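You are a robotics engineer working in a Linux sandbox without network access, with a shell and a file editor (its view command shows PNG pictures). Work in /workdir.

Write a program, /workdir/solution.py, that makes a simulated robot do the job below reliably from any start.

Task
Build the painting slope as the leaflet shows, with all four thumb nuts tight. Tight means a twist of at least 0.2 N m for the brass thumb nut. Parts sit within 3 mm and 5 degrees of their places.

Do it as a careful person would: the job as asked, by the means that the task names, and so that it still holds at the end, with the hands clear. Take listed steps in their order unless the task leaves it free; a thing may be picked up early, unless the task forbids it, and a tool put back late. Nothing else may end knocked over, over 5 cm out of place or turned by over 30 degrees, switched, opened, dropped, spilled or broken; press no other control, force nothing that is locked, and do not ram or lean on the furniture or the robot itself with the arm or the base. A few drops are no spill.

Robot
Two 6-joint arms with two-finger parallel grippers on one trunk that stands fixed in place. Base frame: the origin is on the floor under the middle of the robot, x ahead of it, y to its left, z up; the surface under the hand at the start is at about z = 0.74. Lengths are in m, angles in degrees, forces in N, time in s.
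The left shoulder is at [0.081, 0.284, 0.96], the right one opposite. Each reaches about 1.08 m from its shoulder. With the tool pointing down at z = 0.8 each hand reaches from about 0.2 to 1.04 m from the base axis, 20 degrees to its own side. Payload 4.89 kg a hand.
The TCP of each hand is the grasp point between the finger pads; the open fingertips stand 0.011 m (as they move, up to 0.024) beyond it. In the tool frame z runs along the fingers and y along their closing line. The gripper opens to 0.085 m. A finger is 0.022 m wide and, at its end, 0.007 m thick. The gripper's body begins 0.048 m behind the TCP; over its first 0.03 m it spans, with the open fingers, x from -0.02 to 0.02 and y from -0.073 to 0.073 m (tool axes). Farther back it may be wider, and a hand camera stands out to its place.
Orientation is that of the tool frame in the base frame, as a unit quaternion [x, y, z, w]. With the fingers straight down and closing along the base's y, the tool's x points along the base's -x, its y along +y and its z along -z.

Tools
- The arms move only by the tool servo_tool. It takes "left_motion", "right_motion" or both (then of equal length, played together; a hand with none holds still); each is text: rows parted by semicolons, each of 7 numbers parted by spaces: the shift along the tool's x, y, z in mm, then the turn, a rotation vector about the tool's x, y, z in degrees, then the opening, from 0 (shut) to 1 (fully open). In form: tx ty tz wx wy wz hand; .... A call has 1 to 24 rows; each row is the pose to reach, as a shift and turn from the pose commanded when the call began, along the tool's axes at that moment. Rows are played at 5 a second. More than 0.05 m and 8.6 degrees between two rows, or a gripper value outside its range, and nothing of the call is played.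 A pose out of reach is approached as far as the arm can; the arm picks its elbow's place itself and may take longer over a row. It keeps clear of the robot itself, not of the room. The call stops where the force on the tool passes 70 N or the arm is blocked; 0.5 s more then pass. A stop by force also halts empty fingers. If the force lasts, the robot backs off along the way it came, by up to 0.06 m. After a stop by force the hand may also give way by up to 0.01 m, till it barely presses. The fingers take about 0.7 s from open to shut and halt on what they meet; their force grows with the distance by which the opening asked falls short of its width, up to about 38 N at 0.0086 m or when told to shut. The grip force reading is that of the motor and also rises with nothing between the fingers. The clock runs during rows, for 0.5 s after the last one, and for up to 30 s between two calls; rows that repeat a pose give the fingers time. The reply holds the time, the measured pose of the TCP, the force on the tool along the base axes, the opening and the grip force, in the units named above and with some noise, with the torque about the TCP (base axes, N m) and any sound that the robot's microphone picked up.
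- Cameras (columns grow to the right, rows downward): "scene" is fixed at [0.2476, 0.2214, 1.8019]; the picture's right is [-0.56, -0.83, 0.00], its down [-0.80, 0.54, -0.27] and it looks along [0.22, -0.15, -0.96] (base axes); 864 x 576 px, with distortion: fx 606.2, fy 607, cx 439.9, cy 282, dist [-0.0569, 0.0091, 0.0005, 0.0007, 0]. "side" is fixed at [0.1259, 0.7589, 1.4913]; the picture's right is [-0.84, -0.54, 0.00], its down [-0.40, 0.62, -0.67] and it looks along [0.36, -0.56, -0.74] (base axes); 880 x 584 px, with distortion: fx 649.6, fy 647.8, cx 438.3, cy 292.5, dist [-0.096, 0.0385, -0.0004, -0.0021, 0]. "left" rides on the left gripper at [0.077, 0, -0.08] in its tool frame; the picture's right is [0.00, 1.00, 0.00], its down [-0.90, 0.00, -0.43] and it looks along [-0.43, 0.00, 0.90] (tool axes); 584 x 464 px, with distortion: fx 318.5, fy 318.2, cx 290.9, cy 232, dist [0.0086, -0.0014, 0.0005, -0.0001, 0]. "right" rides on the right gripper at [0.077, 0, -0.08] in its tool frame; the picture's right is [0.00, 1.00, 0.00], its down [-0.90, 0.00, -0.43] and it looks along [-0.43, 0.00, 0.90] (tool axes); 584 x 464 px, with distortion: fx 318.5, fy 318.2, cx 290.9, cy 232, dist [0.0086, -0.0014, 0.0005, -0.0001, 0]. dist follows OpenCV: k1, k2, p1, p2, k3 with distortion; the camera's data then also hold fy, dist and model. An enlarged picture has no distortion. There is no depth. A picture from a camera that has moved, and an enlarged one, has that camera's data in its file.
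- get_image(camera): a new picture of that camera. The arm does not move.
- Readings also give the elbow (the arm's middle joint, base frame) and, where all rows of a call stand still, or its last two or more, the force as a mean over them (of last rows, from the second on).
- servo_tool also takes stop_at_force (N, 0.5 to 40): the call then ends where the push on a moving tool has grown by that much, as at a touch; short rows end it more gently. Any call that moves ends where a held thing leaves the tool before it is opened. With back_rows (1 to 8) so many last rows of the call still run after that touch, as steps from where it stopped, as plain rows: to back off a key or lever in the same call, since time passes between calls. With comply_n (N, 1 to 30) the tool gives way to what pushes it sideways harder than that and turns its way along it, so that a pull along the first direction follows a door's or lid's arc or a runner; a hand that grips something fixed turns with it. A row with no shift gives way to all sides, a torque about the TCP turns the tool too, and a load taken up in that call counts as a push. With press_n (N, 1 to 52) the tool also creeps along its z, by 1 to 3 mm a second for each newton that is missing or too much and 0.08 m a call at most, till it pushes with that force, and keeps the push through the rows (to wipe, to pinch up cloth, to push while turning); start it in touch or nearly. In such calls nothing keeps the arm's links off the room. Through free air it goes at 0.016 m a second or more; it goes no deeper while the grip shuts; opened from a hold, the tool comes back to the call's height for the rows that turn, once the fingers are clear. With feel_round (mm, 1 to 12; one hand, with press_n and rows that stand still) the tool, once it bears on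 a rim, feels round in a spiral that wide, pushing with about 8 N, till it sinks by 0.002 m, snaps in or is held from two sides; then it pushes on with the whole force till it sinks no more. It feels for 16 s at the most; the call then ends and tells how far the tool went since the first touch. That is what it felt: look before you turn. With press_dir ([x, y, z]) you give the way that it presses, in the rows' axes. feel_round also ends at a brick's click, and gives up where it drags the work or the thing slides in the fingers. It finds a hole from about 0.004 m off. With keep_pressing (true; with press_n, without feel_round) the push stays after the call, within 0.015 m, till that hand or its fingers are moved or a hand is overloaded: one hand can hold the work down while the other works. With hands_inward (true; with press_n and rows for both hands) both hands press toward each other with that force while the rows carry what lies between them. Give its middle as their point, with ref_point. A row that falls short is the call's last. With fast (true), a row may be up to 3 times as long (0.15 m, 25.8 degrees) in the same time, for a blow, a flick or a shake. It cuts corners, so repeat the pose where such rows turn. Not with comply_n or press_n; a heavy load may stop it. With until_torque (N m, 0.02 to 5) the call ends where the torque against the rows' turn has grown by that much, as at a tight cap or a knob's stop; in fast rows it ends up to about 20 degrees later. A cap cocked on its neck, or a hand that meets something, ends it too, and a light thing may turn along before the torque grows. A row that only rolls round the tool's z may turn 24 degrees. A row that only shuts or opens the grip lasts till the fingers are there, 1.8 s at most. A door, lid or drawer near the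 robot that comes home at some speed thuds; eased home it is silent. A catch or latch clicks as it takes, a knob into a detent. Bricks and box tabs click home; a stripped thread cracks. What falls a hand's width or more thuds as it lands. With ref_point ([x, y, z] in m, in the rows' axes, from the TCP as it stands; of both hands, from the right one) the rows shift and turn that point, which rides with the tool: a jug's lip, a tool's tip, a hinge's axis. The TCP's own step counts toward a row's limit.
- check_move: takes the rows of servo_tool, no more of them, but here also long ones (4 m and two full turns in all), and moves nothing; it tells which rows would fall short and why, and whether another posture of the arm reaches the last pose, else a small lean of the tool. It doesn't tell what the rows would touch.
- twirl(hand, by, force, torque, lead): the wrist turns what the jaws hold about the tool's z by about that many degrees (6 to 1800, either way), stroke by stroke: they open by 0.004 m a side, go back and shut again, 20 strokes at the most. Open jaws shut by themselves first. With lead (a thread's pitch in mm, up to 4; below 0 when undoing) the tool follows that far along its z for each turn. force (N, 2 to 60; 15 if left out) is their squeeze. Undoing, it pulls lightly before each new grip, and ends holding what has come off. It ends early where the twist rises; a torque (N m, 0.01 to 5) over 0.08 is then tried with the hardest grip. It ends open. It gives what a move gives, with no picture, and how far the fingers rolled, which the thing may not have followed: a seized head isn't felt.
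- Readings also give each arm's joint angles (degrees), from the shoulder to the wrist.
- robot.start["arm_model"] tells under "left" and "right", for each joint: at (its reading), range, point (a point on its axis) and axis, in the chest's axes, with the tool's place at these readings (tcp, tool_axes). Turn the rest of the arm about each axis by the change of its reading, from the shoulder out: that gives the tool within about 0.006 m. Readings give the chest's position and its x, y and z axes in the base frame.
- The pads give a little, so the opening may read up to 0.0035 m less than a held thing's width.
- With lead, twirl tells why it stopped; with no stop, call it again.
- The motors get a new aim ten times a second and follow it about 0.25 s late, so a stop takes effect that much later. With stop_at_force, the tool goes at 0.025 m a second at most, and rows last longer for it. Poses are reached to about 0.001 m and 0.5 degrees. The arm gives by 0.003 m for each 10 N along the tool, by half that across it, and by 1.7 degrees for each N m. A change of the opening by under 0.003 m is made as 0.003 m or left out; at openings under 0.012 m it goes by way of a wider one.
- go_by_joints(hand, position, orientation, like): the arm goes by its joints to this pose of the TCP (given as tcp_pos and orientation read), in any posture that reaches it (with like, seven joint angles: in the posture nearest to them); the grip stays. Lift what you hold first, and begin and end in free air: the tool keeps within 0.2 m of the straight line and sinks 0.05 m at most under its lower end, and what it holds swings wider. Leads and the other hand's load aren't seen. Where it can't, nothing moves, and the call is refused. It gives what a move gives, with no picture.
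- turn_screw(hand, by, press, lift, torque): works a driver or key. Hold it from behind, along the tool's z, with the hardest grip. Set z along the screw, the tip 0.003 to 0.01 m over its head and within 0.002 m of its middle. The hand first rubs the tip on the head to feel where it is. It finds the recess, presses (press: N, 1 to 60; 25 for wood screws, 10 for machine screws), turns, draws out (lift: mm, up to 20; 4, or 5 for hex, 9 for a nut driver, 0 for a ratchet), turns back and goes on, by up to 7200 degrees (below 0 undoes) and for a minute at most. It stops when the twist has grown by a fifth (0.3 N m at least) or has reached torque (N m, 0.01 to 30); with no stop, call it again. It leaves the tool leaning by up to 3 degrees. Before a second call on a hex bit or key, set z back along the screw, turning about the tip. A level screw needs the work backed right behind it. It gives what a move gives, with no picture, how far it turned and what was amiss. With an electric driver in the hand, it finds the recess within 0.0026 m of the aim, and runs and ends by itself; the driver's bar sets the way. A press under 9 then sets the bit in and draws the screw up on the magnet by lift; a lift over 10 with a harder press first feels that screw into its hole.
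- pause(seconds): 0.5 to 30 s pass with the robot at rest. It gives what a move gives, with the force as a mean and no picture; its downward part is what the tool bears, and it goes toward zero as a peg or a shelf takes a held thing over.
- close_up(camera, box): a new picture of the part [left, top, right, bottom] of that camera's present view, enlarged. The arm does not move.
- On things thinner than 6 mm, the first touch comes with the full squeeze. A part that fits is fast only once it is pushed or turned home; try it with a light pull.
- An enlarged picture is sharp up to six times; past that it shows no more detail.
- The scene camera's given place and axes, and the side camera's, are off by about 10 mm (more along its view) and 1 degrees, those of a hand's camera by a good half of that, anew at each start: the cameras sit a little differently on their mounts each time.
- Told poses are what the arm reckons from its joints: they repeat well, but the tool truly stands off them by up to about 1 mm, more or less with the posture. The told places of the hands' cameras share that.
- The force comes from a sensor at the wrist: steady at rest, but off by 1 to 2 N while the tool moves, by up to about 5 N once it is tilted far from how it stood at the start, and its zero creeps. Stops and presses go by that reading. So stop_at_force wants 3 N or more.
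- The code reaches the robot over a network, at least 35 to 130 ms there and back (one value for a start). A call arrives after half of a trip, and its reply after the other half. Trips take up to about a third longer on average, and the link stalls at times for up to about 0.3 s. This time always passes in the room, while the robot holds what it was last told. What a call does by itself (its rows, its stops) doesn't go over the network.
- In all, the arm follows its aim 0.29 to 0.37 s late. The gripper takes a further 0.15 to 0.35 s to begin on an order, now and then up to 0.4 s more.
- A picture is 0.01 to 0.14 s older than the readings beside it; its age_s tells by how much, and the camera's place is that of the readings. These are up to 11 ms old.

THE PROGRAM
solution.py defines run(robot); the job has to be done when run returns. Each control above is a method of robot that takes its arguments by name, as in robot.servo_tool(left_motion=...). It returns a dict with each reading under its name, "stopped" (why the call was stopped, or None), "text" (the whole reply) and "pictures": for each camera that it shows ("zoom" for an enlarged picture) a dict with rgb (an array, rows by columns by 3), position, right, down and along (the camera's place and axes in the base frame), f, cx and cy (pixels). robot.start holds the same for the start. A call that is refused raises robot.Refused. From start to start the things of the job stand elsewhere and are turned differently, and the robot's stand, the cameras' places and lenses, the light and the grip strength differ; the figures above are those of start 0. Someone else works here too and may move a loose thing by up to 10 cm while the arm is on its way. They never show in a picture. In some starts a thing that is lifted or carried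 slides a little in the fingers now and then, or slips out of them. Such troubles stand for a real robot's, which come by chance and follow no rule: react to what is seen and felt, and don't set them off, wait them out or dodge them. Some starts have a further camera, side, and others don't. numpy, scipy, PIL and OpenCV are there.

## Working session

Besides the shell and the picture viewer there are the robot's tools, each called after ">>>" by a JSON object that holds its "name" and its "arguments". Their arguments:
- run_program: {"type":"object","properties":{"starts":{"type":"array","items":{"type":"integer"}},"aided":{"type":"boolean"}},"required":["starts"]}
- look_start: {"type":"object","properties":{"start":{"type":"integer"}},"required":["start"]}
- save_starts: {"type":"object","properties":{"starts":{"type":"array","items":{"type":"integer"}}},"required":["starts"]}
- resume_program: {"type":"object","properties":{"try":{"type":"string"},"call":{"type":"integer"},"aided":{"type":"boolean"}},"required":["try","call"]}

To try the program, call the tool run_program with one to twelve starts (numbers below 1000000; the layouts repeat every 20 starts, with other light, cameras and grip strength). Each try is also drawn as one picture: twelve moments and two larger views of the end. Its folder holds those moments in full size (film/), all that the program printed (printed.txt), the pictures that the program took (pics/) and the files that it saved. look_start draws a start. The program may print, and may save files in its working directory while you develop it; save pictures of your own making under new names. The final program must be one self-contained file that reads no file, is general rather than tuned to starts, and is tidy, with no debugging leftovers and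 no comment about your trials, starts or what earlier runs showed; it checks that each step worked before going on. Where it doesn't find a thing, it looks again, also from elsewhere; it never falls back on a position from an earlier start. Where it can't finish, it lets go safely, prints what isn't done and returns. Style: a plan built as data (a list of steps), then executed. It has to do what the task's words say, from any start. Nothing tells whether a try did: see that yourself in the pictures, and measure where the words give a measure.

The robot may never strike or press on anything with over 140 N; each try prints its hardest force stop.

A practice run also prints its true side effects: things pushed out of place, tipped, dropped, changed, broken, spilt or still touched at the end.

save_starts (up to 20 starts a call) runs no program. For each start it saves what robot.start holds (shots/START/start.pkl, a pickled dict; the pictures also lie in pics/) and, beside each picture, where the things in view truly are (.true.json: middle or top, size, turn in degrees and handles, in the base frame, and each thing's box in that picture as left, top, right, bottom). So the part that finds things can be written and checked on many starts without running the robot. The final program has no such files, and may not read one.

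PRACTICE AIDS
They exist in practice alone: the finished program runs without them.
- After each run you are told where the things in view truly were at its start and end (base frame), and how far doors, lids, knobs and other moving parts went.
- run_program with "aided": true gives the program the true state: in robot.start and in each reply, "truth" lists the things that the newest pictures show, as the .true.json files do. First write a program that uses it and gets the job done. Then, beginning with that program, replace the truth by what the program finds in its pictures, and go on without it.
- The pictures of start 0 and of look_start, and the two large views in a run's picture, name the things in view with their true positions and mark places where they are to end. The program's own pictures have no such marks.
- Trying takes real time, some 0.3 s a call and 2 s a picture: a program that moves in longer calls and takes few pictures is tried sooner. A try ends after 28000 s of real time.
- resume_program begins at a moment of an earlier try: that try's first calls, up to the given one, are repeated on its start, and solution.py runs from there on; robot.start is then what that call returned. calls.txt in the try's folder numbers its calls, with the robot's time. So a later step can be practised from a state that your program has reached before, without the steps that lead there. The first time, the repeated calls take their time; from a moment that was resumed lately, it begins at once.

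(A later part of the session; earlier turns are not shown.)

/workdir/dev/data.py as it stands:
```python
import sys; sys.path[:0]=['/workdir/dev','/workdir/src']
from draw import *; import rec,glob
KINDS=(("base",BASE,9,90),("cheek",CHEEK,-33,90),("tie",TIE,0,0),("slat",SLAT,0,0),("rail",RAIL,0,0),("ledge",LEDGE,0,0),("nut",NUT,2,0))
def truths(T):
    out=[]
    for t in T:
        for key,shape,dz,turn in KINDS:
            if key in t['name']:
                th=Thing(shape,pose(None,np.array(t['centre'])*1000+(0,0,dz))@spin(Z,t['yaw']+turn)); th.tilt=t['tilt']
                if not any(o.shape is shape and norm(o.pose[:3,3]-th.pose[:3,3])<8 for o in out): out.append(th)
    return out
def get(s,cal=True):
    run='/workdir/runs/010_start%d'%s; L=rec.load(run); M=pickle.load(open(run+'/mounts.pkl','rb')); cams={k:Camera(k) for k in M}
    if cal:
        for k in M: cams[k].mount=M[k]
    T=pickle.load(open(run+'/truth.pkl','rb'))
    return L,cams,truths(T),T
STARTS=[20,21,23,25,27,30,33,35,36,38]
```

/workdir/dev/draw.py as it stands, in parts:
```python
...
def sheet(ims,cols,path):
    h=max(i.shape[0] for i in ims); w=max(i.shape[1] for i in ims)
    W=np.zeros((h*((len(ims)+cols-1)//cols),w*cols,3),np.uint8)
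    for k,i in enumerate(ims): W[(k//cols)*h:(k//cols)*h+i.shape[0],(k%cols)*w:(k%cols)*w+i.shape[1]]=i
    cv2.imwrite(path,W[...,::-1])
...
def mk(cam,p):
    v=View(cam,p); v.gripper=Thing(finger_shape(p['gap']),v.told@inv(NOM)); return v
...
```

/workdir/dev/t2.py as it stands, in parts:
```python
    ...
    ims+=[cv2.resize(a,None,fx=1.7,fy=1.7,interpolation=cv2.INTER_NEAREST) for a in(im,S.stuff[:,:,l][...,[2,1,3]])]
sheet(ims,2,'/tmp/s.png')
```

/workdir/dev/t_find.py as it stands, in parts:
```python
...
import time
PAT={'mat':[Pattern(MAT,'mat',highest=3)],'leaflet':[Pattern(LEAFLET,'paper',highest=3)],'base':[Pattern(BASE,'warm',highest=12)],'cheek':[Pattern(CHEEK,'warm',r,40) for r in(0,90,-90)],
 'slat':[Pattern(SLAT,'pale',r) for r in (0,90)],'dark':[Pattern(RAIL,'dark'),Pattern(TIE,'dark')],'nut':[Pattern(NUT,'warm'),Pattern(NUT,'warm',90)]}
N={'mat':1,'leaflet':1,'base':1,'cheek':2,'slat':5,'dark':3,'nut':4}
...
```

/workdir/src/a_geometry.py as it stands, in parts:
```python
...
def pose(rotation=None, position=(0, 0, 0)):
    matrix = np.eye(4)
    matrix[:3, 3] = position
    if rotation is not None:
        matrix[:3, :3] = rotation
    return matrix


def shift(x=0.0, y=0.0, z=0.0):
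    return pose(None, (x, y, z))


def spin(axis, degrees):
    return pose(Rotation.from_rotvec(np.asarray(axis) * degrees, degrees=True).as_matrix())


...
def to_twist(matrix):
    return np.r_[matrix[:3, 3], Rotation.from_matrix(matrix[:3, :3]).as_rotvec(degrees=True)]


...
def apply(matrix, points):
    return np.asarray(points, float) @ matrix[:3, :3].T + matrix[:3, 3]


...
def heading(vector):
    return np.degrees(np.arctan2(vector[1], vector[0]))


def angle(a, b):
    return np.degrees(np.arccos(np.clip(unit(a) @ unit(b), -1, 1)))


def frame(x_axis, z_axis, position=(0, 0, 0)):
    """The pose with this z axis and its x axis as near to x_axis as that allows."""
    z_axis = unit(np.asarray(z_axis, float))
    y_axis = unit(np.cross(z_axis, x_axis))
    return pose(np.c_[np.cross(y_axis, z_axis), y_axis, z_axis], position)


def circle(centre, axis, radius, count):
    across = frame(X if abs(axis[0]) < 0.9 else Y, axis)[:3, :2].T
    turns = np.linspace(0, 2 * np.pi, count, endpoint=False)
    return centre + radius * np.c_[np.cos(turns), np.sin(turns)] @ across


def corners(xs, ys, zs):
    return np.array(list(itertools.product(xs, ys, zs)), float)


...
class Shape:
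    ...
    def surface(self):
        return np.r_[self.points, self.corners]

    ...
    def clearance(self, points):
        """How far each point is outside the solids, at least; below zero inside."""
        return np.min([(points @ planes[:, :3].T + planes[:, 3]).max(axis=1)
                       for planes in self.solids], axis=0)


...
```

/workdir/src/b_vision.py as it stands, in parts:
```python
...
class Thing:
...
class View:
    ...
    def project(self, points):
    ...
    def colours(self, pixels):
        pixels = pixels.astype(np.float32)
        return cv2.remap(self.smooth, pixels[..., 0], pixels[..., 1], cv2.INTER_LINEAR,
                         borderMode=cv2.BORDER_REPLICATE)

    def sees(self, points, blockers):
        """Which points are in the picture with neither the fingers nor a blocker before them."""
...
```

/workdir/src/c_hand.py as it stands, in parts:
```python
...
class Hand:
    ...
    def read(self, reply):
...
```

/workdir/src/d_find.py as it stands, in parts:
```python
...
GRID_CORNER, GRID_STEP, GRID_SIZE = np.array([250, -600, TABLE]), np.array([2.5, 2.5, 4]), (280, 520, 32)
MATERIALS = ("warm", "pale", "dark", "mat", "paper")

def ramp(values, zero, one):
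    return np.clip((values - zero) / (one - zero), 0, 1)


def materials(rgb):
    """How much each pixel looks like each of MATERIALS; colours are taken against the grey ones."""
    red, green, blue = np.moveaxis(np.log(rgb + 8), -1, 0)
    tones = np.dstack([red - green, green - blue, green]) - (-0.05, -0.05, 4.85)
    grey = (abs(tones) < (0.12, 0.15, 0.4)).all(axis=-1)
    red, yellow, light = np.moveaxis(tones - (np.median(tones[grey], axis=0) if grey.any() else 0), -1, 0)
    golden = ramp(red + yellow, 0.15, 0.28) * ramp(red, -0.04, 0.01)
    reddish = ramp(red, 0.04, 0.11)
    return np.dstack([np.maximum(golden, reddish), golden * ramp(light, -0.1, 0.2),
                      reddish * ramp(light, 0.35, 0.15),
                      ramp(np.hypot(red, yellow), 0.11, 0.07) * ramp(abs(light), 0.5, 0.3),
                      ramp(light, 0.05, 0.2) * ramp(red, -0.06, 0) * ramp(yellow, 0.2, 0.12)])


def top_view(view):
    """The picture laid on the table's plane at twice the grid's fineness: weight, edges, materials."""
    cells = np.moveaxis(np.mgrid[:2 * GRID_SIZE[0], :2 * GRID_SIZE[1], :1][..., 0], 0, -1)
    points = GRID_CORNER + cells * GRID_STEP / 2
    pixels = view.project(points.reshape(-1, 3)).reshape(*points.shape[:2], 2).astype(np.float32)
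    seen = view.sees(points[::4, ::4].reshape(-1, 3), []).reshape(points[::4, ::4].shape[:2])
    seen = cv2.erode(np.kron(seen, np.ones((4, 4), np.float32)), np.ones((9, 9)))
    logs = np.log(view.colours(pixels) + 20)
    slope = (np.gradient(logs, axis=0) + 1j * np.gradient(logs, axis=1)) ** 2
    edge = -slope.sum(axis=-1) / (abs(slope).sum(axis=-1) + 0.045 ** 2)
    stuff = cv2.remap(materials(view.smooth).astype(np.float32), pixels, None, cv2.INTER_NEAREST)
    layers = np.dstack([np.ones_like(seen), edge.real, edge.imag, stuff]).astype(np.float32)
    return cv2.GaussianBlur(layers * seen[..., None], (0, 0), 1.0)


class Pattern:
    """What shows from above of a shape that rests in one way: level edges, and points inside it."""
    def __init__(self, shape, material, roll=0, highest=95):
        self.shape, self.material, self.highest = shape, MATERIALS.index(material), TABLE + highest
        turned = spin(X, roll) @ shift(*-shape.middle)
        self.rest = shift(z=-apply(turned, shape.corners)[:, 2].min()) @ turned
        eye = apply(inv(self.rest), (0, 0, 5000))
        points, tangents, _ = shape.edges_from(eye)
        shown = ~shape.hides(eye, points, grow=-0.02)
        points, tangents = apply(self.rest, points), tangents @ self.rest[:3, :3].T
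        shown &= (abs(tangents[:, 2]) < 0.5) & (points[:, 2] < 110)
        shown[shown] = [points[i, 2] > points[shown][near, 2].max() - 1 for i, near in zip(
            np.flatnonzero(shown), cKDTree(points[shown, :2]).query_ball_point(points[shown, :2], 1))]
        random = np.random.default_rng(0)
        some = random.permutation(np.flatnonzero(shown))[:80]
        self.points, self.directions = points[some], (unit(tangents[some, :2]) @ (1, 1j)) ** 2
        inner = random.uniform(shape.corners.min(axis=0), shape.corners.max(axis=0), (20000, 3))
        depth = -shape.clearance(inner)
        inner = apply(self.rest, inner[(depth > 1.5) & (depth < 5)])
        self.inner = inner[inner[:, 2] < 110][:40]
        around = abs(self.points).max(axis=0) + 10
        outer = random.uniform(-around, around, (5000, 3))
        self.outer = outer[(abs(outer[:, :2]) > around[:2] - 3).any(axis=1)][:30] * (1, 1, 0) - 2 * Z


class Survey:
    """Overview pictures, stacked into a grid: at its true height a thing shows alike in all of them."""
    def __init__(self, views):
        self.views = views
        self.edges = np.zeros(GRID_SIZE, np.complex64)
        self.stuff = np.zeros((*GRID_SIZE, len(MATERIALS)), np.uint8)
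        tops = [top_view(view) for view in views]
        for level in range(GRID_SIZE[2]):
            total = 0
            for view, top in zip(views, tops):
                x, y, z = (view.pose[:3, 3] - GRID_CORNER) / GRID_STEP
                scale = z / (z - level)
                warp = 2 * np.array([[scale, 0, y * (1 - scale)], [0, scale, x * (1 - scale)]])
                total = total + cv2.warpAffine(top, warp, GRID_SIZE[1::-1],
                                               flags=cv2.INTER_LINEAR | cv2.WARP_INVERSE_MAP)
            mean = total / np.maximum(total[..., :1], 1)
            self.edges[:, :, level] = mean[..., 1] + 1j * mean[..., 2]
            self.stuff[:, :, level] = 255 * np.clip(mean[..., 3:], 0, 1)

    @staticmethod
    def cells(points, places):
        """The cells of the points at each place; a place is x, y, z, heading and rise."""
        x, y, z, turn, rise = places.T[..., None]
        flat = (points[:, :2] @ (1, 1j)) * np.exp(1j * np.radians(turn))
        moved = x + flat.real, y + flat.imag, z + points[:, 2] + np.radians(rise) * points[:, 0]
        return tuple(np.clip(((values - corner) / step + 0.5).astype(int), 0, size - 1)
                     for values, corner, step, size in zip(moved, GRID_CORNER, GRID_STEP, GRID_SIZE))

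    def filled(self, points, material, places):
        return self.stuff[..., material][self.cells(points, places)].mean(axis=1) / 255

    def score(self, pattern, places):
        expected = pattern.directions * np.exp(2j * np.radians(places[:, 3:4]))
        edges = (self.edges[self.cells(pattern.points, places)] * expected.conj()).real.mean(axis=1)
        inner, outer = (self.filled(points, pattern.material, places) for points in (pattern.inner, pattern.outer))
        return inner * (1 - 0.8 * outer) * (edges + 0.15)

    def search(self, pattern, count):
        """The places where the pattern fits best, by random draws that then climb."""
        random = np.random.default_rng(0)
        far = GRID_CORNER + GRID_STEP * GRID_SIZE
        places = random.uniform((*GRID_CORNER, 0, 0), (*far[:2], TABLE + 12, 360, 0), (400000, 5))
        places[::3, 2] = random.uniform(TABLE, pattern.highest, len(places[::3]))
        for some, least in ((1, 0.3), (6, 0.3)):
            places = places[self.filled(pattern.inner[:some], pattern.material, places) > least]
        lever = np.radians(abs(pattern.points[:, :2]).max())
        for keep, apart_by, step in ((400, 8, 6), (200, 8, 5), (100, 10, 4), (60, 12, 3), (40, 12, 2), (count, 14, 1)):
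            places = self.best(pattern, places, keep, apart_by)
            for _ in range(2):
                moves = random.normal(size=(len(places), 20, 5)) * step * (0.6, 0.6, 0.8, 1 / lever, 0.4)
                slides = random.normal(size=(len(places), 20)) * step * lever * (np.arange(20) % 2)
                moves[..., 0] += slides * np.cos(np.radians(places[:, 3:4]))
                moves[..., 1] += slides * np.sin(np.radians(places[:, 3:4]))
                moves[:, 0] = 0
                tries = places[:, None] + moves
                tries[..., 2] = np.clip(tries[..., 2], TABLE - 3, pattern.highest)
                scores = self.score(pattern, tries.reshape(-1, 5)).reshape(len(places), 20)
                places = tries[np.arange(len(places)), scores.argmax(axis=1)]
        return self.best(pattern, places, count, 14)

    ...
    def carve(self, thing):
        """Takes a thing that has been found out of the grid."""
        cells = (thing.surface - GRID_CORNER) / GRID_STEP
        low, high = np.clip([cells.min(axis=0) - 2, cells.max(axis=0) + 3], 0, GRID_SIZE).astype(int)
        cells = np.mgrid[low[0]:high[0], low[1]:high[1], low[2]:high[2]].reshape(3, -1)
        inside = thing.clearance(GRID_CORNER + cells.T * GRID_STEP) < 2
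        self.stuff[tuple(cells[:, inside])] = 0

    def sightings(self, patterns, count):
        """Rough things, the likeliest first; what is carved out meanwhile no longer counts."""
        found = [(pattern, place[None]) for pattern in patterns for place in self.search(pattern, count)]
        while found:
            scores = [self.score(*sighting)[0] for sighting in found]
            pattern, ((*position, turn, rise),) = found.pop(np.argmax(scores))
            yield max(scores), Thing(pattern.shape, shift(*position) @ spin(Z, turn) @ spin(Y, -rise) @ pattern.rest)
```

```bash
cd /workdir; python - <<'E'
p='src/d_find.py'; s=open(p).read()
a=s.index("    golden = ramp"); b=s.index("def top_view")
s=s[:a]+'''    wood = ramp(red + yellow, 0.15, 0.28) * ramp(red, -0.04, 0.01)
    return np.dstack([wood * ramp(yellow - red, -0.08, 0) * ramp(light, -0.9, -0.5),
                      wood * ramp(light, -0.1, 0.2),
                      ramp(red, 0.04, 0.11) * ramp(yellow - red, 0.1, 0.02) * ramp(light, 0.35, 0.15),
                      ramp(np.hypot(red, yellow), 0.11, 0.07) * ramp(abs(light), 0.5, 0.3),
                      ramp(light, 0.05, 0.2) * ramp(red, -0.06, 0) * ramp(yellow, 0.2, 0.12)])


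'''+s[b:]
s=s.replace('''        around = abs(self.points).max(axis=0) + 10
        outer = random.uniform(-around, around, (5000, 3))
        self.outer = outer[(abs(outer[:, :2]) > around[:2] - 3).any(axis=1)][:30] * (1, 1, 0) - 2 * Z
''','')
s=s.replace('''        inner, outer = (self.filled(points, pattern.material, places) for points in (pattern.inner, pattern.outer))
        return inner * (1 - 0.8 * outer) * (edges + 0.15)
''','''        return self.filled(pattern.inner, pattern.material, places) * (edges + 0.1)
''')
s=s.replace('''            self.stuff[:, :, level] = 255 * np.clip(mean[..., 3:], 0, 1)
''','''            self.stuff[1:-1, 1:-1, level] = 255 * np.clip(mean[1:-1, 1:-1, 3:], 0, 1)
''')
open(p,'w').write(s)
E
cd dev; (python t_find.py 20 21 23 25 27 > /tmp/a.txt &  python t_find.py 30 33 35 36 38 > /tmp/b.txt; wait); cat /tmp/a.txt /tmp/b.txt | grep -v -e base -e slat
```

```text
start 20 grid 2.6 [([0.828, 0.024, 0.873], -87.0)]
  mat 0.5s  0.29 [ 509.13 -118.18  745.12] 0.1 0.28 0.28
  leaflet 0.7s  0.32 [833.32  32.89 875.28] -176.8 0.04 0.04
  cheek 1.5s  0.46:chee(1,1) 0.44:chee(0,-2) 0.35:-(290,29) 0.33:-(295,5)
  dark 0.5s  0.76:thic(1,3) 0.65:tie (0,1) 0.40:-(40,-10) 0.39:-(27,72) 0.33:-(47,52)
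  nut 0.7s  0.79:nut(1,3) 0.78:nut(0,3) 0.78:nut(1,3) 0.76:nut(1,2) 0.56:-(99,48) 0.51:-(248,97)
start 21 grid 1.9 []
  mat 0.6s  0.30 [ 682.24 -489.31  742.61] -90.0 0.26 0.25
  leaflet 0.2s  0.14 [984.07  67.83 870.97] 177.1 0.07 0.07
  cheek 2.0s  0.46:chee(1,-2) 0.43:chee(0,2) 0.33:-(264,26) 0.33:-(283,-10)
  dark 0.4s  0.80:thin(1,-2) 0.72:thic(2,-1) 0.72:tie (2,1) 0.19:thic(6,3) 0.18:thic(10,-3)
  nut 0.8s  0.79:nut(2,2) 0.79:nut(1,2) 0.78:nut(1,1) 0.60:-(250,56) 0.57:-(274,7) 0.56:-(233,80)
start 23 grid 1.9 [([0.859, 0.092, 0.873], -87.0)]
  mat 0.4s  0.28 [507.87 -27.1  747.5 ] -179.8 0.27 0.27
  leaflet 0.4s  0.30 [869.31 102.54 871.15] -177.2 0.09 0.06
  dark 0.4s  0.81:thin(1,-0) 0.75:thic(1,4) 0.61:tie (2,1) 0.49:-(24,40) 0.45:-(27,49)
  nut 0.5s  0.82:nut(1,2) 0.81:nut(1,3) 0.80:nut(1,2) 0.75:nut(1,2) 0.42:nut(14,31) 0.41:-(107,109)
start 25 grid 3.0 []
  mat 0.5s  0.29 [ 682.48 -489.24  741.94] -90.0 0.29 0.28
  leaflet 0.3s  0.20 [938.04  15.98 873.43] 175.6 0.09 0.09
  cheek 2.0s  0.47:chee(3,-3) 0.45:chee(3,-2) 0.34:-(255,-11) 0.32:-(265,-5)
  dark 0.4s  0.78:thin(2,-1) 0.76:thic(2,-2) 0.48:tie (7,14) 0.36:-(22,83) 0.34:-(43,68)
  nut 0.8s  0.79:nut(3,2) 0.79:nut(2,3) 0.77:nut(3,0) 0.76:nut(2,-1) 0.57:-(230,45) 0.55:-(245,16)
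start 27 grid 3.4 []
  mat 0.5s  0.36 [574.54 -26.74 747.47] 0.1 0.35 0.28
  leaflet 0.3s  0.11 [956.69  52.52 872.22] 164.8 0.06 0.05
  cheek 1.6s  0.44:chee(2,-0) 0.40:chee(2,-2) 0.25:-(79,11) 0.25:-(83,8)
  dark 0.5s  0.74:thin(1,1) 0.66:thic(2,1) 0.59:tie (1,1) 0.35:-(64,87) 0.34:-(240,109)
  nut 0.9s  0.78:nut(3,3) 0.78:nut(2,-4) 0.75:nut(3,1) 0.60:nut(4,1) 0.45:-(166,78) 0.41:-(98,87)
start 30 grid 2.5 []
  mat 0.5s  0.27 [ 730.19 -484.87  747.32] -89.8 0.27 0.25
  leaflet 0.4s  0.14 [977.88 -44.27 868.24] 174.8 0.07 0.06
  cheek 2.5s  0.50:chee(1,-1) 0.46:chee(2,3) 0.32:-(280,8) 0.30:-(264,34)
  dark 0.6s  0.77:thin(1,-1) 0.74:thic(1,-1) 0.67:tie (0,1) 0.33:-(41,82) 0.32:-(46,76)
  nut 1.7s  0.81:nut(1,2) 0.80:nut(0,1) 0.79:nut(1,1) 0.78:nut(0,2) 0.63:-(255,-0) 0.62:-(237,33)
start 33 grid 2.6 []
  mat 0.4s  0.31 [555.29 -79.29 745.36] -179.8 0.30 0.29
  leaflet 0.3s  0.21 [940.   -39.34 872.29] 179.5 0.06 0.04
  dark 0.7s  0.77:thin(1,3) 0.72:thic(1,4) 0.59:tie (1,2) 0.34:-(41,76) 0.30:-(53,-6)
  nut 0.8s  0.83:nut(0,1) 0.81:nut(0,1) 0.80:nut(1,3) 0.77:-(15,67) 0.72:nut(2,6) 0.51:-(199,83)
start 35 grid 2.5 [([0.895, 0.065, 0.873], -90.0)]
  mat 0.4s  0.31 [561.5   25.59 746.49] -179.5 0.29 0.29
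  leaflet 0.3s  0.26 [892.86  51.4  875.45] -179.8 0.04 0.02
  cheek 1.7s  0.46:chee(2,-4) 0.44:chee(1,1) 0.34:-(303,-1) 0.32:-(305,-4)
  dark 0.4s  0.80:thin(1,1) 0.78:thic(1,-0) 0.60:tie (2,-4) 0.41:thin(10,30) 0.36:-(25,73)
  nut 0.6s  0.80:nut(1,2) 0.79:nut(0,2) 0.78:nut(1,2) 0.74:nut(1,2) 0.51:-(281,3) 0.51:-(242,97)
start 36 grid 2.7 []
  mat 0.6s  0.37 [ 683.67 -442.    744.69] -89.9 0.34 0.32
  leaflet 0.2s  0.11 [953.77 148.88 871.15] 164.5 0.04 0.03
  cheek 1.6s  0.49:chee(1,0) 0.47:chee(0,3) 0.33:-(275,4) 0.33:-(21,76)
  dark 0.4s  0.75:thin(1,1) 0.74:thic(1,2) 0.71:tie (1,5) 0.24:thic(7,-1) 0.22:thin(6,0)
  nut 0.8s  0.81:nut(2,2) 0.80:nut(1,2) 0.78:nut(2,1) 0.76:nut(1,2) 0.70:-(302,65) 0.63:-(330,10)
start 38 grid 2.6 [([0.925, -0.061, 0.873], -90.0)]
  mat 0.3s  0.25 [ 609.66 -106.22  744.31] -179.9 0.24 0.24
  leaflet 0.2s  0.24 [932.6  -54.68 870.72] -180.0 0.11 0.07
  dark 0.4s  0.78:thic(0,1) 0.75:thin(1,-1) 0.64:tie (2,1) 0.18:thic(8,2) 0.18:thin(7,4)
  nut 0.7s  0.83:nut(0,2) 0.82:nut(0,2) 0.57:nut(2,-2) 0.52:-(197,17) 0.47:nut(1,21) 0.47:-(193,0)
```

```bash
cd /workdir/dev; cat > t3.py <<'E'
from data import *
from d_find import *
def tones(v):
    red, green, blue = np.moveaxis(np.log(v.smooth + 8), -1, 0)
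    t = np.dstack([red - green, green - blue, green]) - (-0.05, -0.05, 4.85)
    grey = (abs(t) < (0.12, 0.15, 0.4)).all(axis=-1)
    return t-np.median(t[grey],axis=0)
im=np.full((800,1600,3),255,'u1')
def put(t,P,v,c):
    ok=v.sees(P,[o for o in th if o.shape is CHEEK and c!=(0,160,0)])
    for q in v.project(P[ok]).round().astype(int):
        r,y,l=t[q[1],q[0]]
        cv2.circle(im,(int(200+r*800),int(700-y*800)),1,c,-1); cv2.circle(im,(int(1100+(y-r)*600),int(250-l*300)),1,c,-1)
rng=np.random.default_rng(0)
for s in STARTS:
    L,cams,th,T=get(s)
    for q in L:
        if q['name']!='survey': continue
        v=mk(cams[q['cam']],q); t=tones(v)
        put(t,rng.uniform((230,-300,740),(280,400,740),(30,3)),v,(0,0,0))
        for o in th:
            c={TIE:(255,0,0),RAIL:(255,0,255),LEDGE:(0,0,255),CHEEK:(0,160,0),NUT:(220,180,0)}.get(o.shape)
            if c:
                P=rng.uniform(o.shape.corners.min(0),o.shape.corners.max(0),(200,3)); P=P[o.shape.clearance(P)<-3.5][:8]
                put(t,apply(o.pose,P),v,c)
for k in range(-2,8):
    cv2.putText(im,'%.1f'%(k/10),(190+80*k,790),0,0.4,(0,0,0)); cv2.putText(im,'%.1f'%(k/10),(0,704-80*k),0,0.4,(0,0,0)); cv2.putText(im,'%.1f'%(k/10),(1090+60*k,790),0,0.4,(0,0,0))
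    cv2.line(im,(1100+60*k,0),(1100+60*k,780),(220,220,220))
for k in range(-3,2): cv2.putText(im,'%.1f'%(k/2),(830,254-150*k),0,0.4,(0,0,0))
cv2.imwrite('/tmp/s.png',im[...,::-1])
E
python t3.py
```

```text
(no output)
```

View /tmp/s.png

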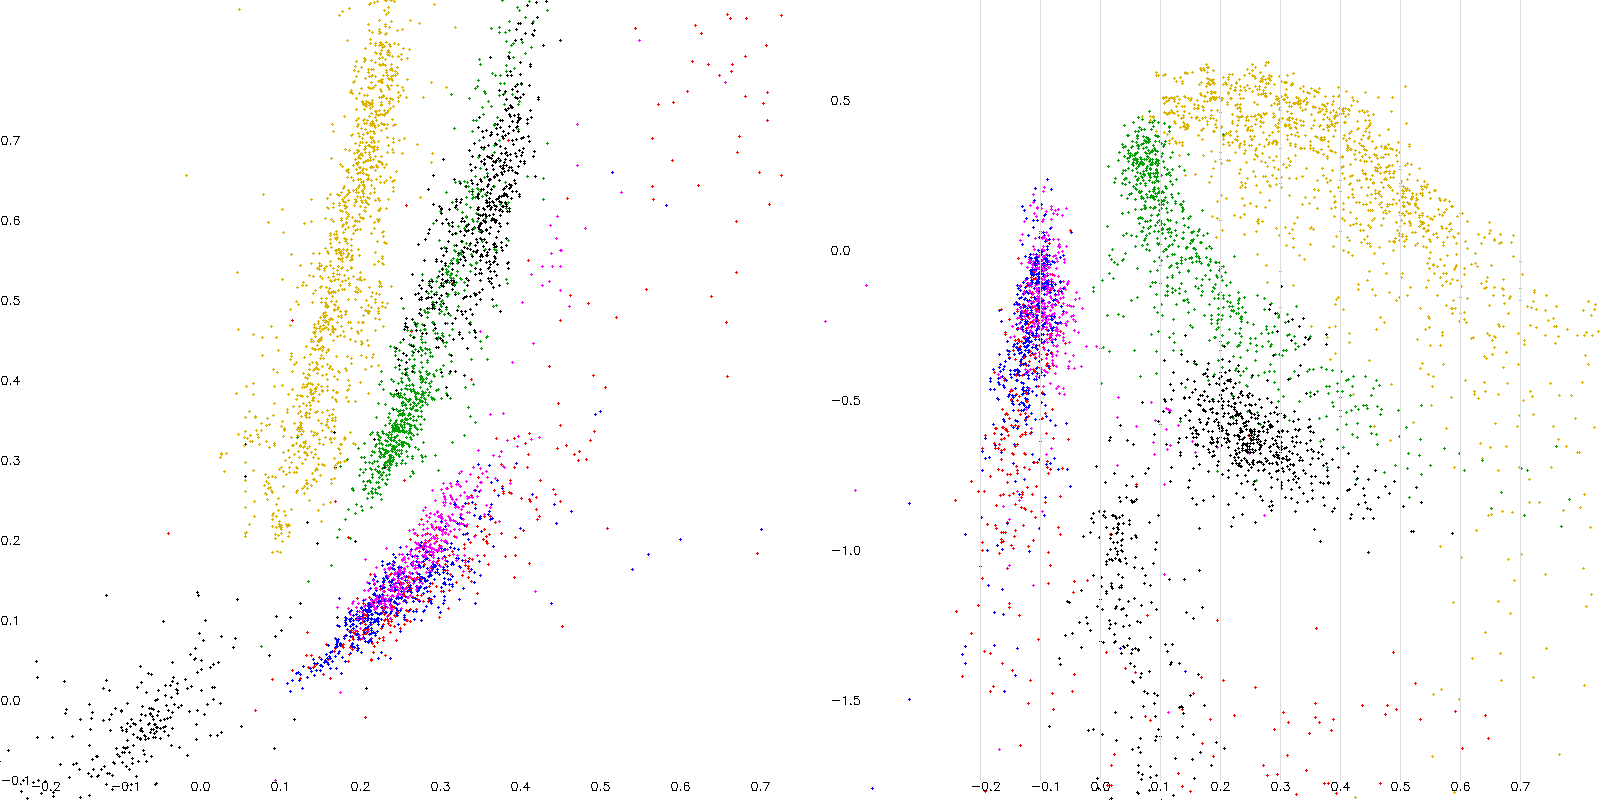

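```bash
cd /workdir; python - <<'E'
p='src/d_find.py'; s=open(p).read()
a=s.index("    wood = ramp"); b=s.index("def top_view")
s=s[:a]+'''    hue = red / np.sqrt(np.maximum(yellow, 0.02))
    golden = ramp(yellow, 0.13, 0.2) * ramp(red, -0.04, 0.01)
    return np.dstack([golden * ramp(hue, 0.6, 0.52) * ramp(light, -0.6, -0.3),
                      ramp(red, 0.05, 0.11) * ramp(hue, 0.5, 0.56),
                      golden * ramp(hue, 0.38, 0.31),
                      ramp(np.hypot(red, yellow), 0.11, 0.07) * ramp(abs(light), 0.5, 0.3),
                      ramp(light, 0.05, 0.2) * ramp(red, -0.06, 0) * ramp(yellow, 0.2, 0.12)])


'''+s[b:]
s=s.replace('("warm", "pale", "dark", "mat", "paper")','("beech", "walnut", "brass", "mat", "paper")')
s=s.replace('''    logs = np.log(view.colours(pixels) + 20)
    slope = (np.gradient(logs, axis=0) + 1j * np.gradient(logs, axis=1)) ** 2
    edge = -slope.sum(axis=-1) / (abs(slope).sum(axis=-1) + 0.045 ** 2)
    stuff = cv2.remap(materials(view.smooth).astype(np.float32), pixels, None, cv2.INTER_NEAREST)
''','''    stuff = cv2.remap(materials(view.smooth).astype(np.float32), pixels, None, cv2.INTER_LINEAR)
    tones = np.dstack([np.log(view.colours(pixels) + 20), 0.3 * stuff[..., MATERIALS.index("mat")]])
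    slope = (np.gradient(tones, axis=0) + 1j * np.gradient(tones, axis=1)) ** 2
    edge = -slope.sum(axis=-1) / (abs(slope).sum(axis=-1) + 0.06 ** 2)
''')
open(p,'w').write(s)
E
cd dev; sed -i "s/BASE,'warm'/BASE,'beech'/; s/CHEEK,'warm'/CHEEK,'beech'/; s/'pale'/'beech'/; s/,'dark')/,'walnut')/g; s/NUT,'warm'/NUT,'brass'/g" t_find.py; (python t_find.py 20 21 23 25 27 > /tmp/a.txt &  python t_find.py 30 33 35 36 38 > /tmp/b.txt; wait); cat /tmp/a.txt /tmp/b.txt | grep -v -e base -e leafl
```

```text
start 20 grid 3.6 [([0.828, 0.024, 0.873], -87.0)]
  mat 0.5s  0.30 [ 510.26 -120.48  742.45] -0.1 0.30 0.29
  cheek 1.6s  0.39:chee(3,4) 0.31:chee(1,-2) 0.31:-(299,1) 0.29:-(295,5)
  slat 0.9s  0.80:slat(1,4) 0.80:slat(1,4) 0.80:slat(1,4) 0.77:slat(2,0) 0.74:slat(2,7) 0.46:-(21,80) 0.42:-(23,101)
  dark 0.3s  0.74:tie (2,-0) 0.74:thic(2,1) 0.66:thin(2,3) 0.46:thin(13,30) 0.46:-(41,85)
  nut 0.3s  0.77:nut(2,1) 0.76:nut(1,2) 0.75:nut(1,3) 0.69:nut(1,1) 0.32:-(277,18) 0.31:-(271,18)
start 21 grid 2.8 []
  mat 0.6s  0.28 [620.75 113.55 741.5 ] -179.1 0.27 0.27
  cheek 1.5s  0.40:chee(1,-0) 0.34:chee(1,1) 0.31:-(277,0) 0.28:-(279,7)
  slat 0.9s  0.81:slat(1,3) 0.79:slat(2,2) 0.78:slat(1,4) 0.71:slat(2,3) 0.62:slat(2,1) 0.48:slat(14,75) 0.46:-(43,76)
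  dark 0.5s  0.78:thin(1,-1) 0.75:tie (2,1) 0.72:thic(1,-0) 0.36:-(144,-7) 0.36:-(132,73)
  nut 0.3s  0.78:nut(1,-1) 0.77:nut(1,2) 0.76:nut(1,3) 0.47:nut(2,-6) 0.25:-(252,22) 0.25:-(272,17)
start 23 grid 3.6 [([0.859, 0.092, 0.873], -87.0)]
  mat 0.5s  0.30 [509.   -75.56 742.45] -180.0 0.29 0.29
  cheek 1.1s  0.40:chee(0,0) 0.24:-(16,78) 0.20:chee(5,8) 0.20:-(89,20)
  slat 0.9s  0.83:slat(1,-1) 0.81:slat(1,5) 0.78:slat(1,1) 0.76:slat(0,4) 0.58:slat(2,-1) 0.29:slat(7,3) 0.28:slat(5,3)
  dark 0.4s  0.78:thin(0,-1) 0.69:thic(0,2) 0.63:tie (3,-0) 0.50:-(31,64) 0.48:-(29,46)
  nut 0.3s  0.80:nut(1,3) 0.78:nut(2,2) 0.78:nut(1,1) 0.77:nut(1,-1) 0.34:nut(12,23) 0.33:-(17,25)
start 25 grid 4.0 []
  mat 0.6s  0.31 [608.87  34.31 741.76] 179.8 0.29 0.29
  cheek 1.2s  0.40:chee(2,-1) 0.36:chee(3,-0) 0.30:-(259,13) 0.30:-(254,-6)
  slat 0.9s  0.80:slat(2,-0) 0.79:slat(2,3) 0.77:slat(2,1) 0.73:slat(2,7) 0.67:slat(2,5) 0.41:-(114,-6) 0.30:-(19,5)
  dark 0.5s  0.74:thin(2,-0) 0.62:thic(3,1) 0.53:tie (6,3) 0.32:-(45,69) 0.19:thic(9,-3)
  nut 0.2s  0.78:nut(2,1) 0.74:nut(2,2) 0.73:nut(3,1) 0.73:nut(3,-3) 0.30:-(214,79) 0.29:-(227,48)
start 27 grid 2.7 []
  mat 0.5s  0.35 [610.66 -25.98 746.72] -179.7 0.34 0.31
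  cheek 1.2s  0.35:chee(4,-1) 0.28:chee(0,2) 0.23:-(65,105) 0.23:-(84,25)
  slat 0.6s  0.79:slat(0,3) 0.79:slat(1,4) 0.77:slat(2,4) 0.76:slat(1,2) 0.74:slat(1,4) 0.46:-(72,78) 0.46:-(72,83)
  dark 0.5s  0.73:thin(1,2) 0.64:tie (3,1) 0.63:thic(1,5) 0.32:-(164,5) 0.20:thic(7,4)
  nut 0.2s  0.80:nut(2,-2) 0.79:nut(3,2) 0.77:nut(4,2) 0.66:nut(5,-1) 0.22:-(17,37) 0.22:-(25,90)
start 30 grid 3.7 []
  mat 0.6s  0.30 [659.88  23.9  742.95] -179.8 0.26 0.26
  cheek 1.8s  0.44:chee(1,-1) 0.35:chee(1,-1) 0.30:-(279,8) 0.26:-(264,24)
  slat 0.7s  0.81:slat(1,3) 0.81:slat(0,2) 0.80:slat(2,3) 0.80:slat(2,2) 0.72:slat(1,9) 0.36:slat(7,-0) 0.31:slat(5,5)
  dark 0.4s  0.76:tie (1,-1) 0.75:thic(1,1) 0.75:thin(0,1) 0.32:-(33,84) 0.30:-(49,82)
  nut 0.4s  0.80:nut(1,2) 0.79:nut(1,2) 0.79:nut(0,1) 0.79:nut(0,2) 0.29:-(227,81) 0.29:-(224,59)
start 33 grid 3.2 []
  mat 0.5s  0.34 [556.77 -77.41 743.87] 179.9 0.30 0.30
  cheek 1.0s  0.40:chee(2,2) 0.27:chee(10,-3) 0.20:-(70,20) 0.19:-(64,23)
  slat 0.7s  0.77:slat(2,4) 0.75:slat(0,1) 0.74:slat(2,4) 0.72:slat(1,5) 0.66:slat(1,3) 0.35:-(15,52) 0.35:-(26,60)
  dark 0.4s  0.74:thic(1,-1) 0.73:thin(2,4) 0.65:tie (2,1) 0.39:thic(7,2) 0.32:-(50,83)
  nut 0.3s  0.78:nut(1,0) 0.78:nut(0,2) 0.77:nut(0,3) 0.76:nut(2,1) 0.73:-(16,69) 0.49:-(25,89)
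start 35 grid 2.7 [([0.895, 0.065, 0.873], -90.0)]
  mat 0.5s  0.33 [566.46  29.93 746.79] -179.7 0.32 0.31
  cheek 1.4s  0.39:chee(2,-0) 0.30:chee(3,-5) 0.27:-(303,-3) 0.27:-(304,-5)
  slat 0.8s  0.79:slat(0,2) 0.78:slat(1,3) 0.78:slat(1,2) 0.77:slat(0,4) 0.75:slat(1,5) 0.42:slat(12,31) 0.26:slat(7,0)
  dark 0.5s  0.73:thin(1,6) 0.62:thic(1,3) 0.51:tie (2,1) 0.42:-(37,63) 0.39:-(28,42)
  nut 0.4s  0.82:nut(1,1) 0.79:nut(1,3) 0.78:nut(0,2) 0.69:nut(1,3) 0.30:-(262,39) 0.29:-(59,84)
start 36 grid 3.2 []
  mat 0.8s  0.37 [ 682.09 -436.98  743.04] -89.5 0.33 0.33
  cheek 1.3s  0.43:chee(2,-2) 0.38:chee(2,-1) 0.30:-(275,11) 0.29:-(17,80)
  slat 0.7s  0.80:slat(1,9) 0.80:slat(1,3) 0.76:slat(0,-2) 0.72:slat(2,5) 0.70:slat(1,8) 0.61:-(17,42) 0.50:slat(13,34)
  dark 0.4s  0.74:thic(1,-1) 0.73:tie (2,1) 0.72:thin(1,5) 0.19:thic(9,11) 0.18:thic(7,2)
  nut 0.3s  0.79:nut(2,3) 0.79:nut(2,2) 0.77:nut(2,2) 0.74:nut(0,2) 0.26:-(253,52) 0.26:-(269,8)
start 38 grid 3.4 [([0.925, -0.061, 0.873], -90.0)]
  mat 0.4s  0.27 [ 609.4  -105.24  745.86] 180.0 0.25 0.25
  cheek 1.3s  0.42:chee(1,-0) 0.37:chee(2,6) 0.22:-(70,31) 0.22:-(73,14)
  slat 0.6s  0.82:slat(1,-3) 0.80:slat(1,3) 0.80:slat(1,0) 0.78:slat(0,2) 0.74:slat(1,3) 0.46:-(55,-2) 0.43:-(112,-9)
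  dark 0.5s  0.80:thic(1,-1) 0.69:tie (3,0) 0.67:thin(1,2) 0.19:thic(7,-0) 0.18:thin(8,4)
  nut 0.2s  0.83:nut(0,1) 0.80:nut(1,1) 0.63:nut(0,5) 0.59:nut(1,0) 0.28:-(26,97) 0.26:nut(15,53)
```

```bash
cd /workdir; python - <<'E'
p='src/d_find.py'; s=open(p).read()
s=s.replace("ramp(light, -0.6, -0.3)","ramp(light, -0.8, -0.45)")
s=s.replace('''        flat = (points[:, :2] @ (1, 1j)) * np.exp(1j * np.radians(turn))
        moved = x + flat.real, y + flat.imag, z + points[:, 2] + np.radians(rise) * points[:, 0]
''','''        flat = (points[..., :2] @ (1, 1j)) * np.exp(1j * np.radians(turn))
        moved = x + flat.real, y + flat.imag, z + points[..., 2] + np.radians(rise) * points[..., 0]
''')
s=s.replace('''        for some, least in ((1, 0.3), (6, 0.3)):
            places = places[self.filled(pattern.inner[:some], pattern.material, places) > least]
''','''        for some in (1, 6):
            points = random.choice(pattern.inner, (len(places), some))
            places = places[self.filled(points, pattern.material, places) > 0.3]
''')
s=s.replace('''    def sightings(self, patterns, count):''','''    def favour(self, mat):
        """Lets the floor and the neighbouring table count for less than the mat's surroundings."""
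        cells = np.moveaxis(np.mgrid[:GRID_SIZE[0], :GRID_SIZE[1], :1], 0, -1)[:, :, 0]
        local = apply(inv(mat.pose), GRID_CORNER + cells * GRID_STEP)
        self.stuff[(local[..., 0] < -220) | (local[..., 1] < -540)] //= 2

    def sightings(self, patterns, count):''')
s=s.replace('''            yield max(scores), Thing(''','''            if max(scores) > 0.08:
                yield Thing(''')
s+='''

MAT_PATTERN, LEAFLET_PATTERN = Pattern(MAT, "mat", highest=3), Pattern(LEAFLET, "paper", highest=3)
BASE_PATTERN = Pattern(BASE, "beech", highest=12)
FAMILIES = {                     # parts that look alike from afar, and the ways that they rest
    (CHEEK,): [Pattern(CHEEK, "beech", roll, highest=40) for roll in (0, 90, -90)],
    (SLAT,): [Pattern(SLAT, "beech", roll) for roll in (0, 90)],
    (TIE, RAIL, LEDGE): [Pattern(RAIL, "walnut"), Pattern(TIE, "walnut")],
    (NUT,): [Pattern(NUT, "brass", roll) for roll in (0, 90)],
}
SURE, LIKELY = 0.8, 0.55         # scores of a fit


def family_of(shape):
    return next(family for family in FAMILIES if shape in family)


def postures(rough, shape, fine):
    """Turns in which a part may lie that was seen roughly; fine adds those that lean on something."""
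    if shape is CHEEK:
        return [rough.pose, rough.pose @ spin(Z, 180)]
    if shape is NUT:
        return [np.eye(4), spin(X, 180)] + [spin(Z, turn) @ spin(X, lean) for turn in range(0, 360, 30)
                                            for lean in ((90, 40, 140) if fine and turn % 60 == 0 else (90,) * (fine or turn % 60 == 0))]
    along = rough.pose[:3, 0]
    level = frame(along, np.cross(along, np.cross(Z, along)))
    leans = (0, 15, -15, 30, -30, 45) if fine else (0, 25, -25)
    return [level @ spin(X, roll + lean) for lean in leans for roll in range(0, 360 if shape is TIE else 180, 90)]


def recognise(rough, shapes, views, blockers, fine=False):
    """Which of the shapes lies about where the rough thing does, and how; with the fit."""
    guesses = [rough] * (rough.shape in shapes)
    for shape in shapes:
        for turn in postures(rough, shape, fine):
            guess = Thing(shape, turn)
            lift = rough.surface[:, 2].max() - guess.surface[:, 2].max()
            guesses.append(Thing(shape, shift(*(rough.middle - guess.middle)[:2], lift) @ turn))
    fits = []
    for guess in guesses:
        spread = {NUT: (2, 2, 2, 10, 10, 1), CHEEK: (3, 2, 3, 2, 1.5, 1)}.get(guess.shape, (2.5, 2, 2, 5, 1.5, 1))
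        found = fit(guess.shape, guess.pose, views, spread, blockers)
        note('   ', guess.shape.name, angle(found.pose[:3, 2], Z), found.score, found.marks, found.count) if DEBUG else 0
        fits.append((Thing(guess.shape, found.pose), found))
        if guess.shape is not NUT and found.score > 0.86 and found.marks > 0.75:
            break
    return max(fits, key=lambda pair: pair[1].score + 0.2 * pair[1].marks)


def best_views(thing, views, blockers, count=3):
    """The views that show the most of the thing."""
    def worth(view):
        return view.sees(thing.surface[::3], blockers).mean() / norm(view.pose[:3, 3] - thing.middle)
    return sorted(views, key=worth)[-count:]


def find_parts(survey, wanted, blockers):
    """The likeliest thing for each shape in wanted, as far as the survey shows any."""
    parts = []
    for family, patterns in FAMILIES.items():
        shapes = [shape for shape in wanted if shape in family]
        found = []
        for rough in itertools.islice(survey.sightings(patterns, len(shapes) + 8), len(shapes) + 6 if shapes else 0):
            others = [*blockers, *parts, *(thing for _, thing in found)]
            thing, result = recognise(rough, dict.fromkeys(shapes), best_views(rough, survey.views, others), others)
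            note('  cand', thing.shape.name, thing.middle, angle(thing.pose[:3, 2], Z), result.score, result.marks) if DEBUG else 0
            if result.score > LIKELY:
                survey.carve(thing)
                found.append((result.score, thing))
            if sum(score > SURE for score, _ in found) == len(shapes):
                break
        parts += [thing for _, thing in sorted(found, key=lambda pair: -pair[0])[:len(shapes)]]
    return parts


def find_fixture(survey, pattern, spread, blockers=()):
    """The base, the mat or the leaflet, its x axis away from the robot; with the fit's score."""
    found = []
    for rough in itertools.islice(survey.sightings([pattern], 3), 3):
        result = fit(rough.shape, rough.pose, survey.views, spread, blockers)
        found.append((result.score, Thing(rough.shape, result.pose)))
    score, thing = max(found, key=lambda pair: pair[0], default=(0, None))
    if thing and thing.pose[0, 0] < 0:
        thing.pose = thing.pose @ shift(*thing.shape.middle) @ spin(Z, 180) @ shift(*-thing.shape.middle)
    return thing, score
DEBUG = 0  # build: drop
np.set_printoptions(precision=2, suppress=True, linewidth=170)  # build: drop
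def note(*a): print(*(round(float(x), 2) if isinstance(x, (float, np.floating)) else x for x in a))  # build: drop
'''
open(p,'w').write(s)
E
cat > dev/t_find.py <<'E'
from data import *
from d_find import *
import time,d_find
d_find.DEBUG=len(sys.argv)==2
for s in map(int,sys.argv[1:]):
    L,cams,th,T=get(s); V=[mk(cams[q['cam']],q) for q in L if q['name']=='survey']
    t0=time.time(); S=Survey(V); print('start',s,[(t['centre'],t['yaw']) for t in T if t['name']=='leaflet'][:1])
    base,sc=find_fixture(S,BASE_PATTERN,(2,2,3,0.5,0.5,1))
    leaf,sl=find_fixture(S,LEAFLET_PATTERN,(10,15,1,0.1,0.1,2),[base])
    mat,sm=find_fixture(S,MAT_PATTERN,(2,2,2,0.1,0.1,0.3),[base])
    note(' base',sc,'leaflet',sl,leaf.middle,heading(leaf.pose[:3,0]),'mat',sm,mat.pose[:3,3],heading(mat.pose[:3,0]),time.time()-t0)
    S.favour(mat); S.carve(base); S.carve(leaf)
    P=find_parts(S,[CHEEK]*2+[SLAT]*5+[TIE,RAIL,LEDGE]+[NUT]*4,[base,leaf]); line=''
    for t in P:
        o=min(th,key=lambda o:norm(o.middle-t.middle)); d=norm((o.middle-t.middle)); tl=angle(t.pose[:3,2],Z)
        if t.shape in(SLAT,RAIL,LEDGE): tl=min(tl,180-tl)
        bad=o.shape is not t.shape or d>3 or abs(tl-o.tilt)>6 or (t.shape is CHEEK and t.pose[:3,0]@o.pose[:3,0]<0)
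        if bad or o.tilt>4: line+=' %s%s/%s(%.0f,%.0f/%.0f)'%('!'*int(bad),t.shape.name[:4],o.shape.name[:4],d,tl,o.tilt)
    print(' ',len(P),'%.1fs'%(time.time()-t0),line)
    pickle.dump([(t.shape.name,t.pose) for t in [base,leaf,mat]+P],open('/tmp/inv%d.pkl'%s,'wb'))
E
cd dev; export OMP_NUM_THREADS=1 OPENBLAS_NUM_THREADS=1; (python t_find.py 20 21 23 25 27 > /tmp/a.txt &  python t_find.py 30 33 35 36 38 > /tmp/b.txt; wait); cat /tmp/a.txt /tmp/b.txt
```

```text
start 20 [([0.828, 0.024, 0.873], -87.0)]
 base 0.9 leaflet 0.68 [830.69  24.09 875.32] 3.41 mat 0.58 [508.13 -96.14 744.7 ] 0.13 4.13
  14 12.8s  thin/thin(1,23/27)
start 21 []
 base 0.79 leaflet 0.29 [548.71 428.71 873.02] -88.87 mat 0.77 [623.28 114.82 747.55] 1.0 4.26
  13 16.7s  !slat/slat(9,1/0) !slat/slat(7,5/0) !slat/base(105,74/0) !thin/thic(7,6/0) !nut/nut(6,10/49)
start 23 [([0.859, 0.092, 0.873], -87.0)]
 base 0.91 leaflet 0.71 [866.16  92.73 872.76] 2.56 mat 0.63 [476.7    9.53 747.7 ] 0.08 4.17
  14 10.8s  !thin/thin(2,10/0)
start 25 []
 base 0.85 leaflet 0.76 [944.73  -0.21 865.75] -4.6 mat 0.65 [612.92  26.21 747.36] -0.02 3.82
  14 10.6s  slat/slat(2,12/14) !thin/thic(6,1/0) !tie /tie (3,4/4)
start 27 []
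 base 0.75 leaflet 0.28 [959.14  36.89 871.6 ] -14.0 mat 0.67 [608.81 -25.99 746.6 ] 0.17 3.86
  14 24.2s  !thin/thic(6,10/0) !nut/nut(3,3/0) !nut/nut(3,12/17)
start 30 []
 base 0.91 leaflet 0.58 [975.39 -16.63 873.68] -4.92 mat 0.79 [660.82 110.06 747.67] -0.03 4.53
  14 10.2s  !thin/thic(7,4/0)
start 33 []
 base 0.93 leaflet 0.73 [936.03 -45.84 874.4 ] 0.05 mat 0.67 [560.35 -39.97 744.88] 0.01 3.9
  14 11.6s  !thin/thic(8,3/0) nut/nut(1,13/19)
start 35 [([0.895, 0.065, 0.873], -90.0)]
 base 0.94 leaflet 0.74 [898.58  64.94 874.2 ] 0.1 mat 0.65 [567.6   26.53 750.48] 0.4 4.2
  14 10.9s  !thin/thic(6,4/0) tie /tie (0,92/90)
start 36 []
 base 0.8 leaflet 0.63 [996.02 154.46 867.21] 0.2 mat 0.55 [ 681.22 -435.31  752.66] 89.91 4.28
  14 22.7s  !slat/base(108,62/1) !thin/thic(7,4/0) !nut/nut(267,84/0)
start 38 [([0.925, -0.061, 0.873], -90.0)]
 base 0.92 leaflet 0.8 [936.04 -61.87 869.18] -0.03 mat 0.73 [610.99 -40.7  746.69] 0.03 3.65
  14 11.6s  !thin/thic(6,1/0) nut/nut(1,20/26) !nut/nut(10,16/90)
```

```bash
cd /workdir/dev; cat > t2.py <<'E'
from data import *
from d_find import *
ims=[]
for s in map(int,sys.argv[1:]):
    L,cams,th,T=get(s); V=[mk(cams[q['cam']],q) for q in L if q['name']=='survey']
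    S=Survey(V); l=2; print(s,[to_twist(c.mount) for c in cams.values()]); print(open('/workdir/runs/010_start%d/out.txt'%s).read()[-330:])
    e=S.edges[:,:,l]; h=(np.angle(e)%(2*np.pi))/(2*np.pi)*180
    im=cv2.cvtColor(np.dstack([h,np.full(h.shape,255),np.clip(abs(e)*255,0,255)]).astype('u1'),cv2.COLOR_HSV2RGB)
    ims+=[cv2.resize(a,None,fx=1.4,fy=1.4,interpolation=cv2.INTER_NEAREST) for a in(im,np.maximum(S.stuff[:,:,l][...,[1,0,3]],S.stuff[:,:,l,4:]))]
sheet(ims,2,'/tmp/s.png')
E
python t2.py 20 21 36 27
```

```text
20 [array([ 2.44,  4.8 , -3.48,  0.36, -0.19,  0.41]), array([-4.78,  6.4 , -1.65,  0.45,  0.38, -0.51])]
True
True
True
True
True
True
True
True
calibrated left 8 0.96 [ 2.44  4.8  -3.48  0.36 -0.19  0.41] [564.53 105.36 767.36   0.07   0.11  -0.09]
calibrated right 8 0.97 [-4.78  6.4  -1.65  0.45  0.38 -0.51] [564.9  105.63 767.55   0.03   0.22   0.09]

21 [array([-6.81,  5.77,  0.2 , -0.17,  0.49,  0.73]), array([ 1.7 ,  5.2 , -3.35,  0.25,  0.29, -0.03])]
True
True
True
True
True
True
True
True
calibrated left 8 0.93 [-6.81  5.77  0.2  -0.17  0.49  0.73] [706.41  97.75 768.14   0.13  -0.04 -71.47]
calibrated right 6 0.95 [ 1.7   5.2  -3.35  0.25  0.29 -0.03] [706.2   96.66 766.87  -0.08  -0.04 -71.6 ]

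36 [array([ 6.22,  2.63, -8.53, -0.37, -0.28, -0.09]), array([ 0.4 ,  1.16, -0.14,  0.43,  0.36, -0.37])]
True
True
True
True
True
True
True
True
calibrated left 8 0.93 [ 6.22  2.63 -8.53 -0.37 -0.28 -0.09] [749.73 137.6  766.49  -0.08   1.06   8.23]
calibrated right 4 0.93 [ 0.4   1.16 -0.14  0.43  0.36 -0.37] [750.94 137.49 766.92   0.01   1.05   8.21]

27 [array([-0.56, -2.22,  7.24,  0.33, -0.67, -0.17]), array([-2.32,  3.25,  1.97, -0.06, -0.38,  0.02])]
True
True
True
True
True
True
True
True
calibrated left 7 0.93 [-0.56 -2.22  7.24  0.33 -0.67 -0.17] [752.71 -17.37 765.91   0.01   1.23   3.49]
calibrated right 8 0.92 [-2.32  3.25  1.97 -0.06 -0.38  0.02] [754.23 -17.08 766.     0.21   0.98   3.41]
```

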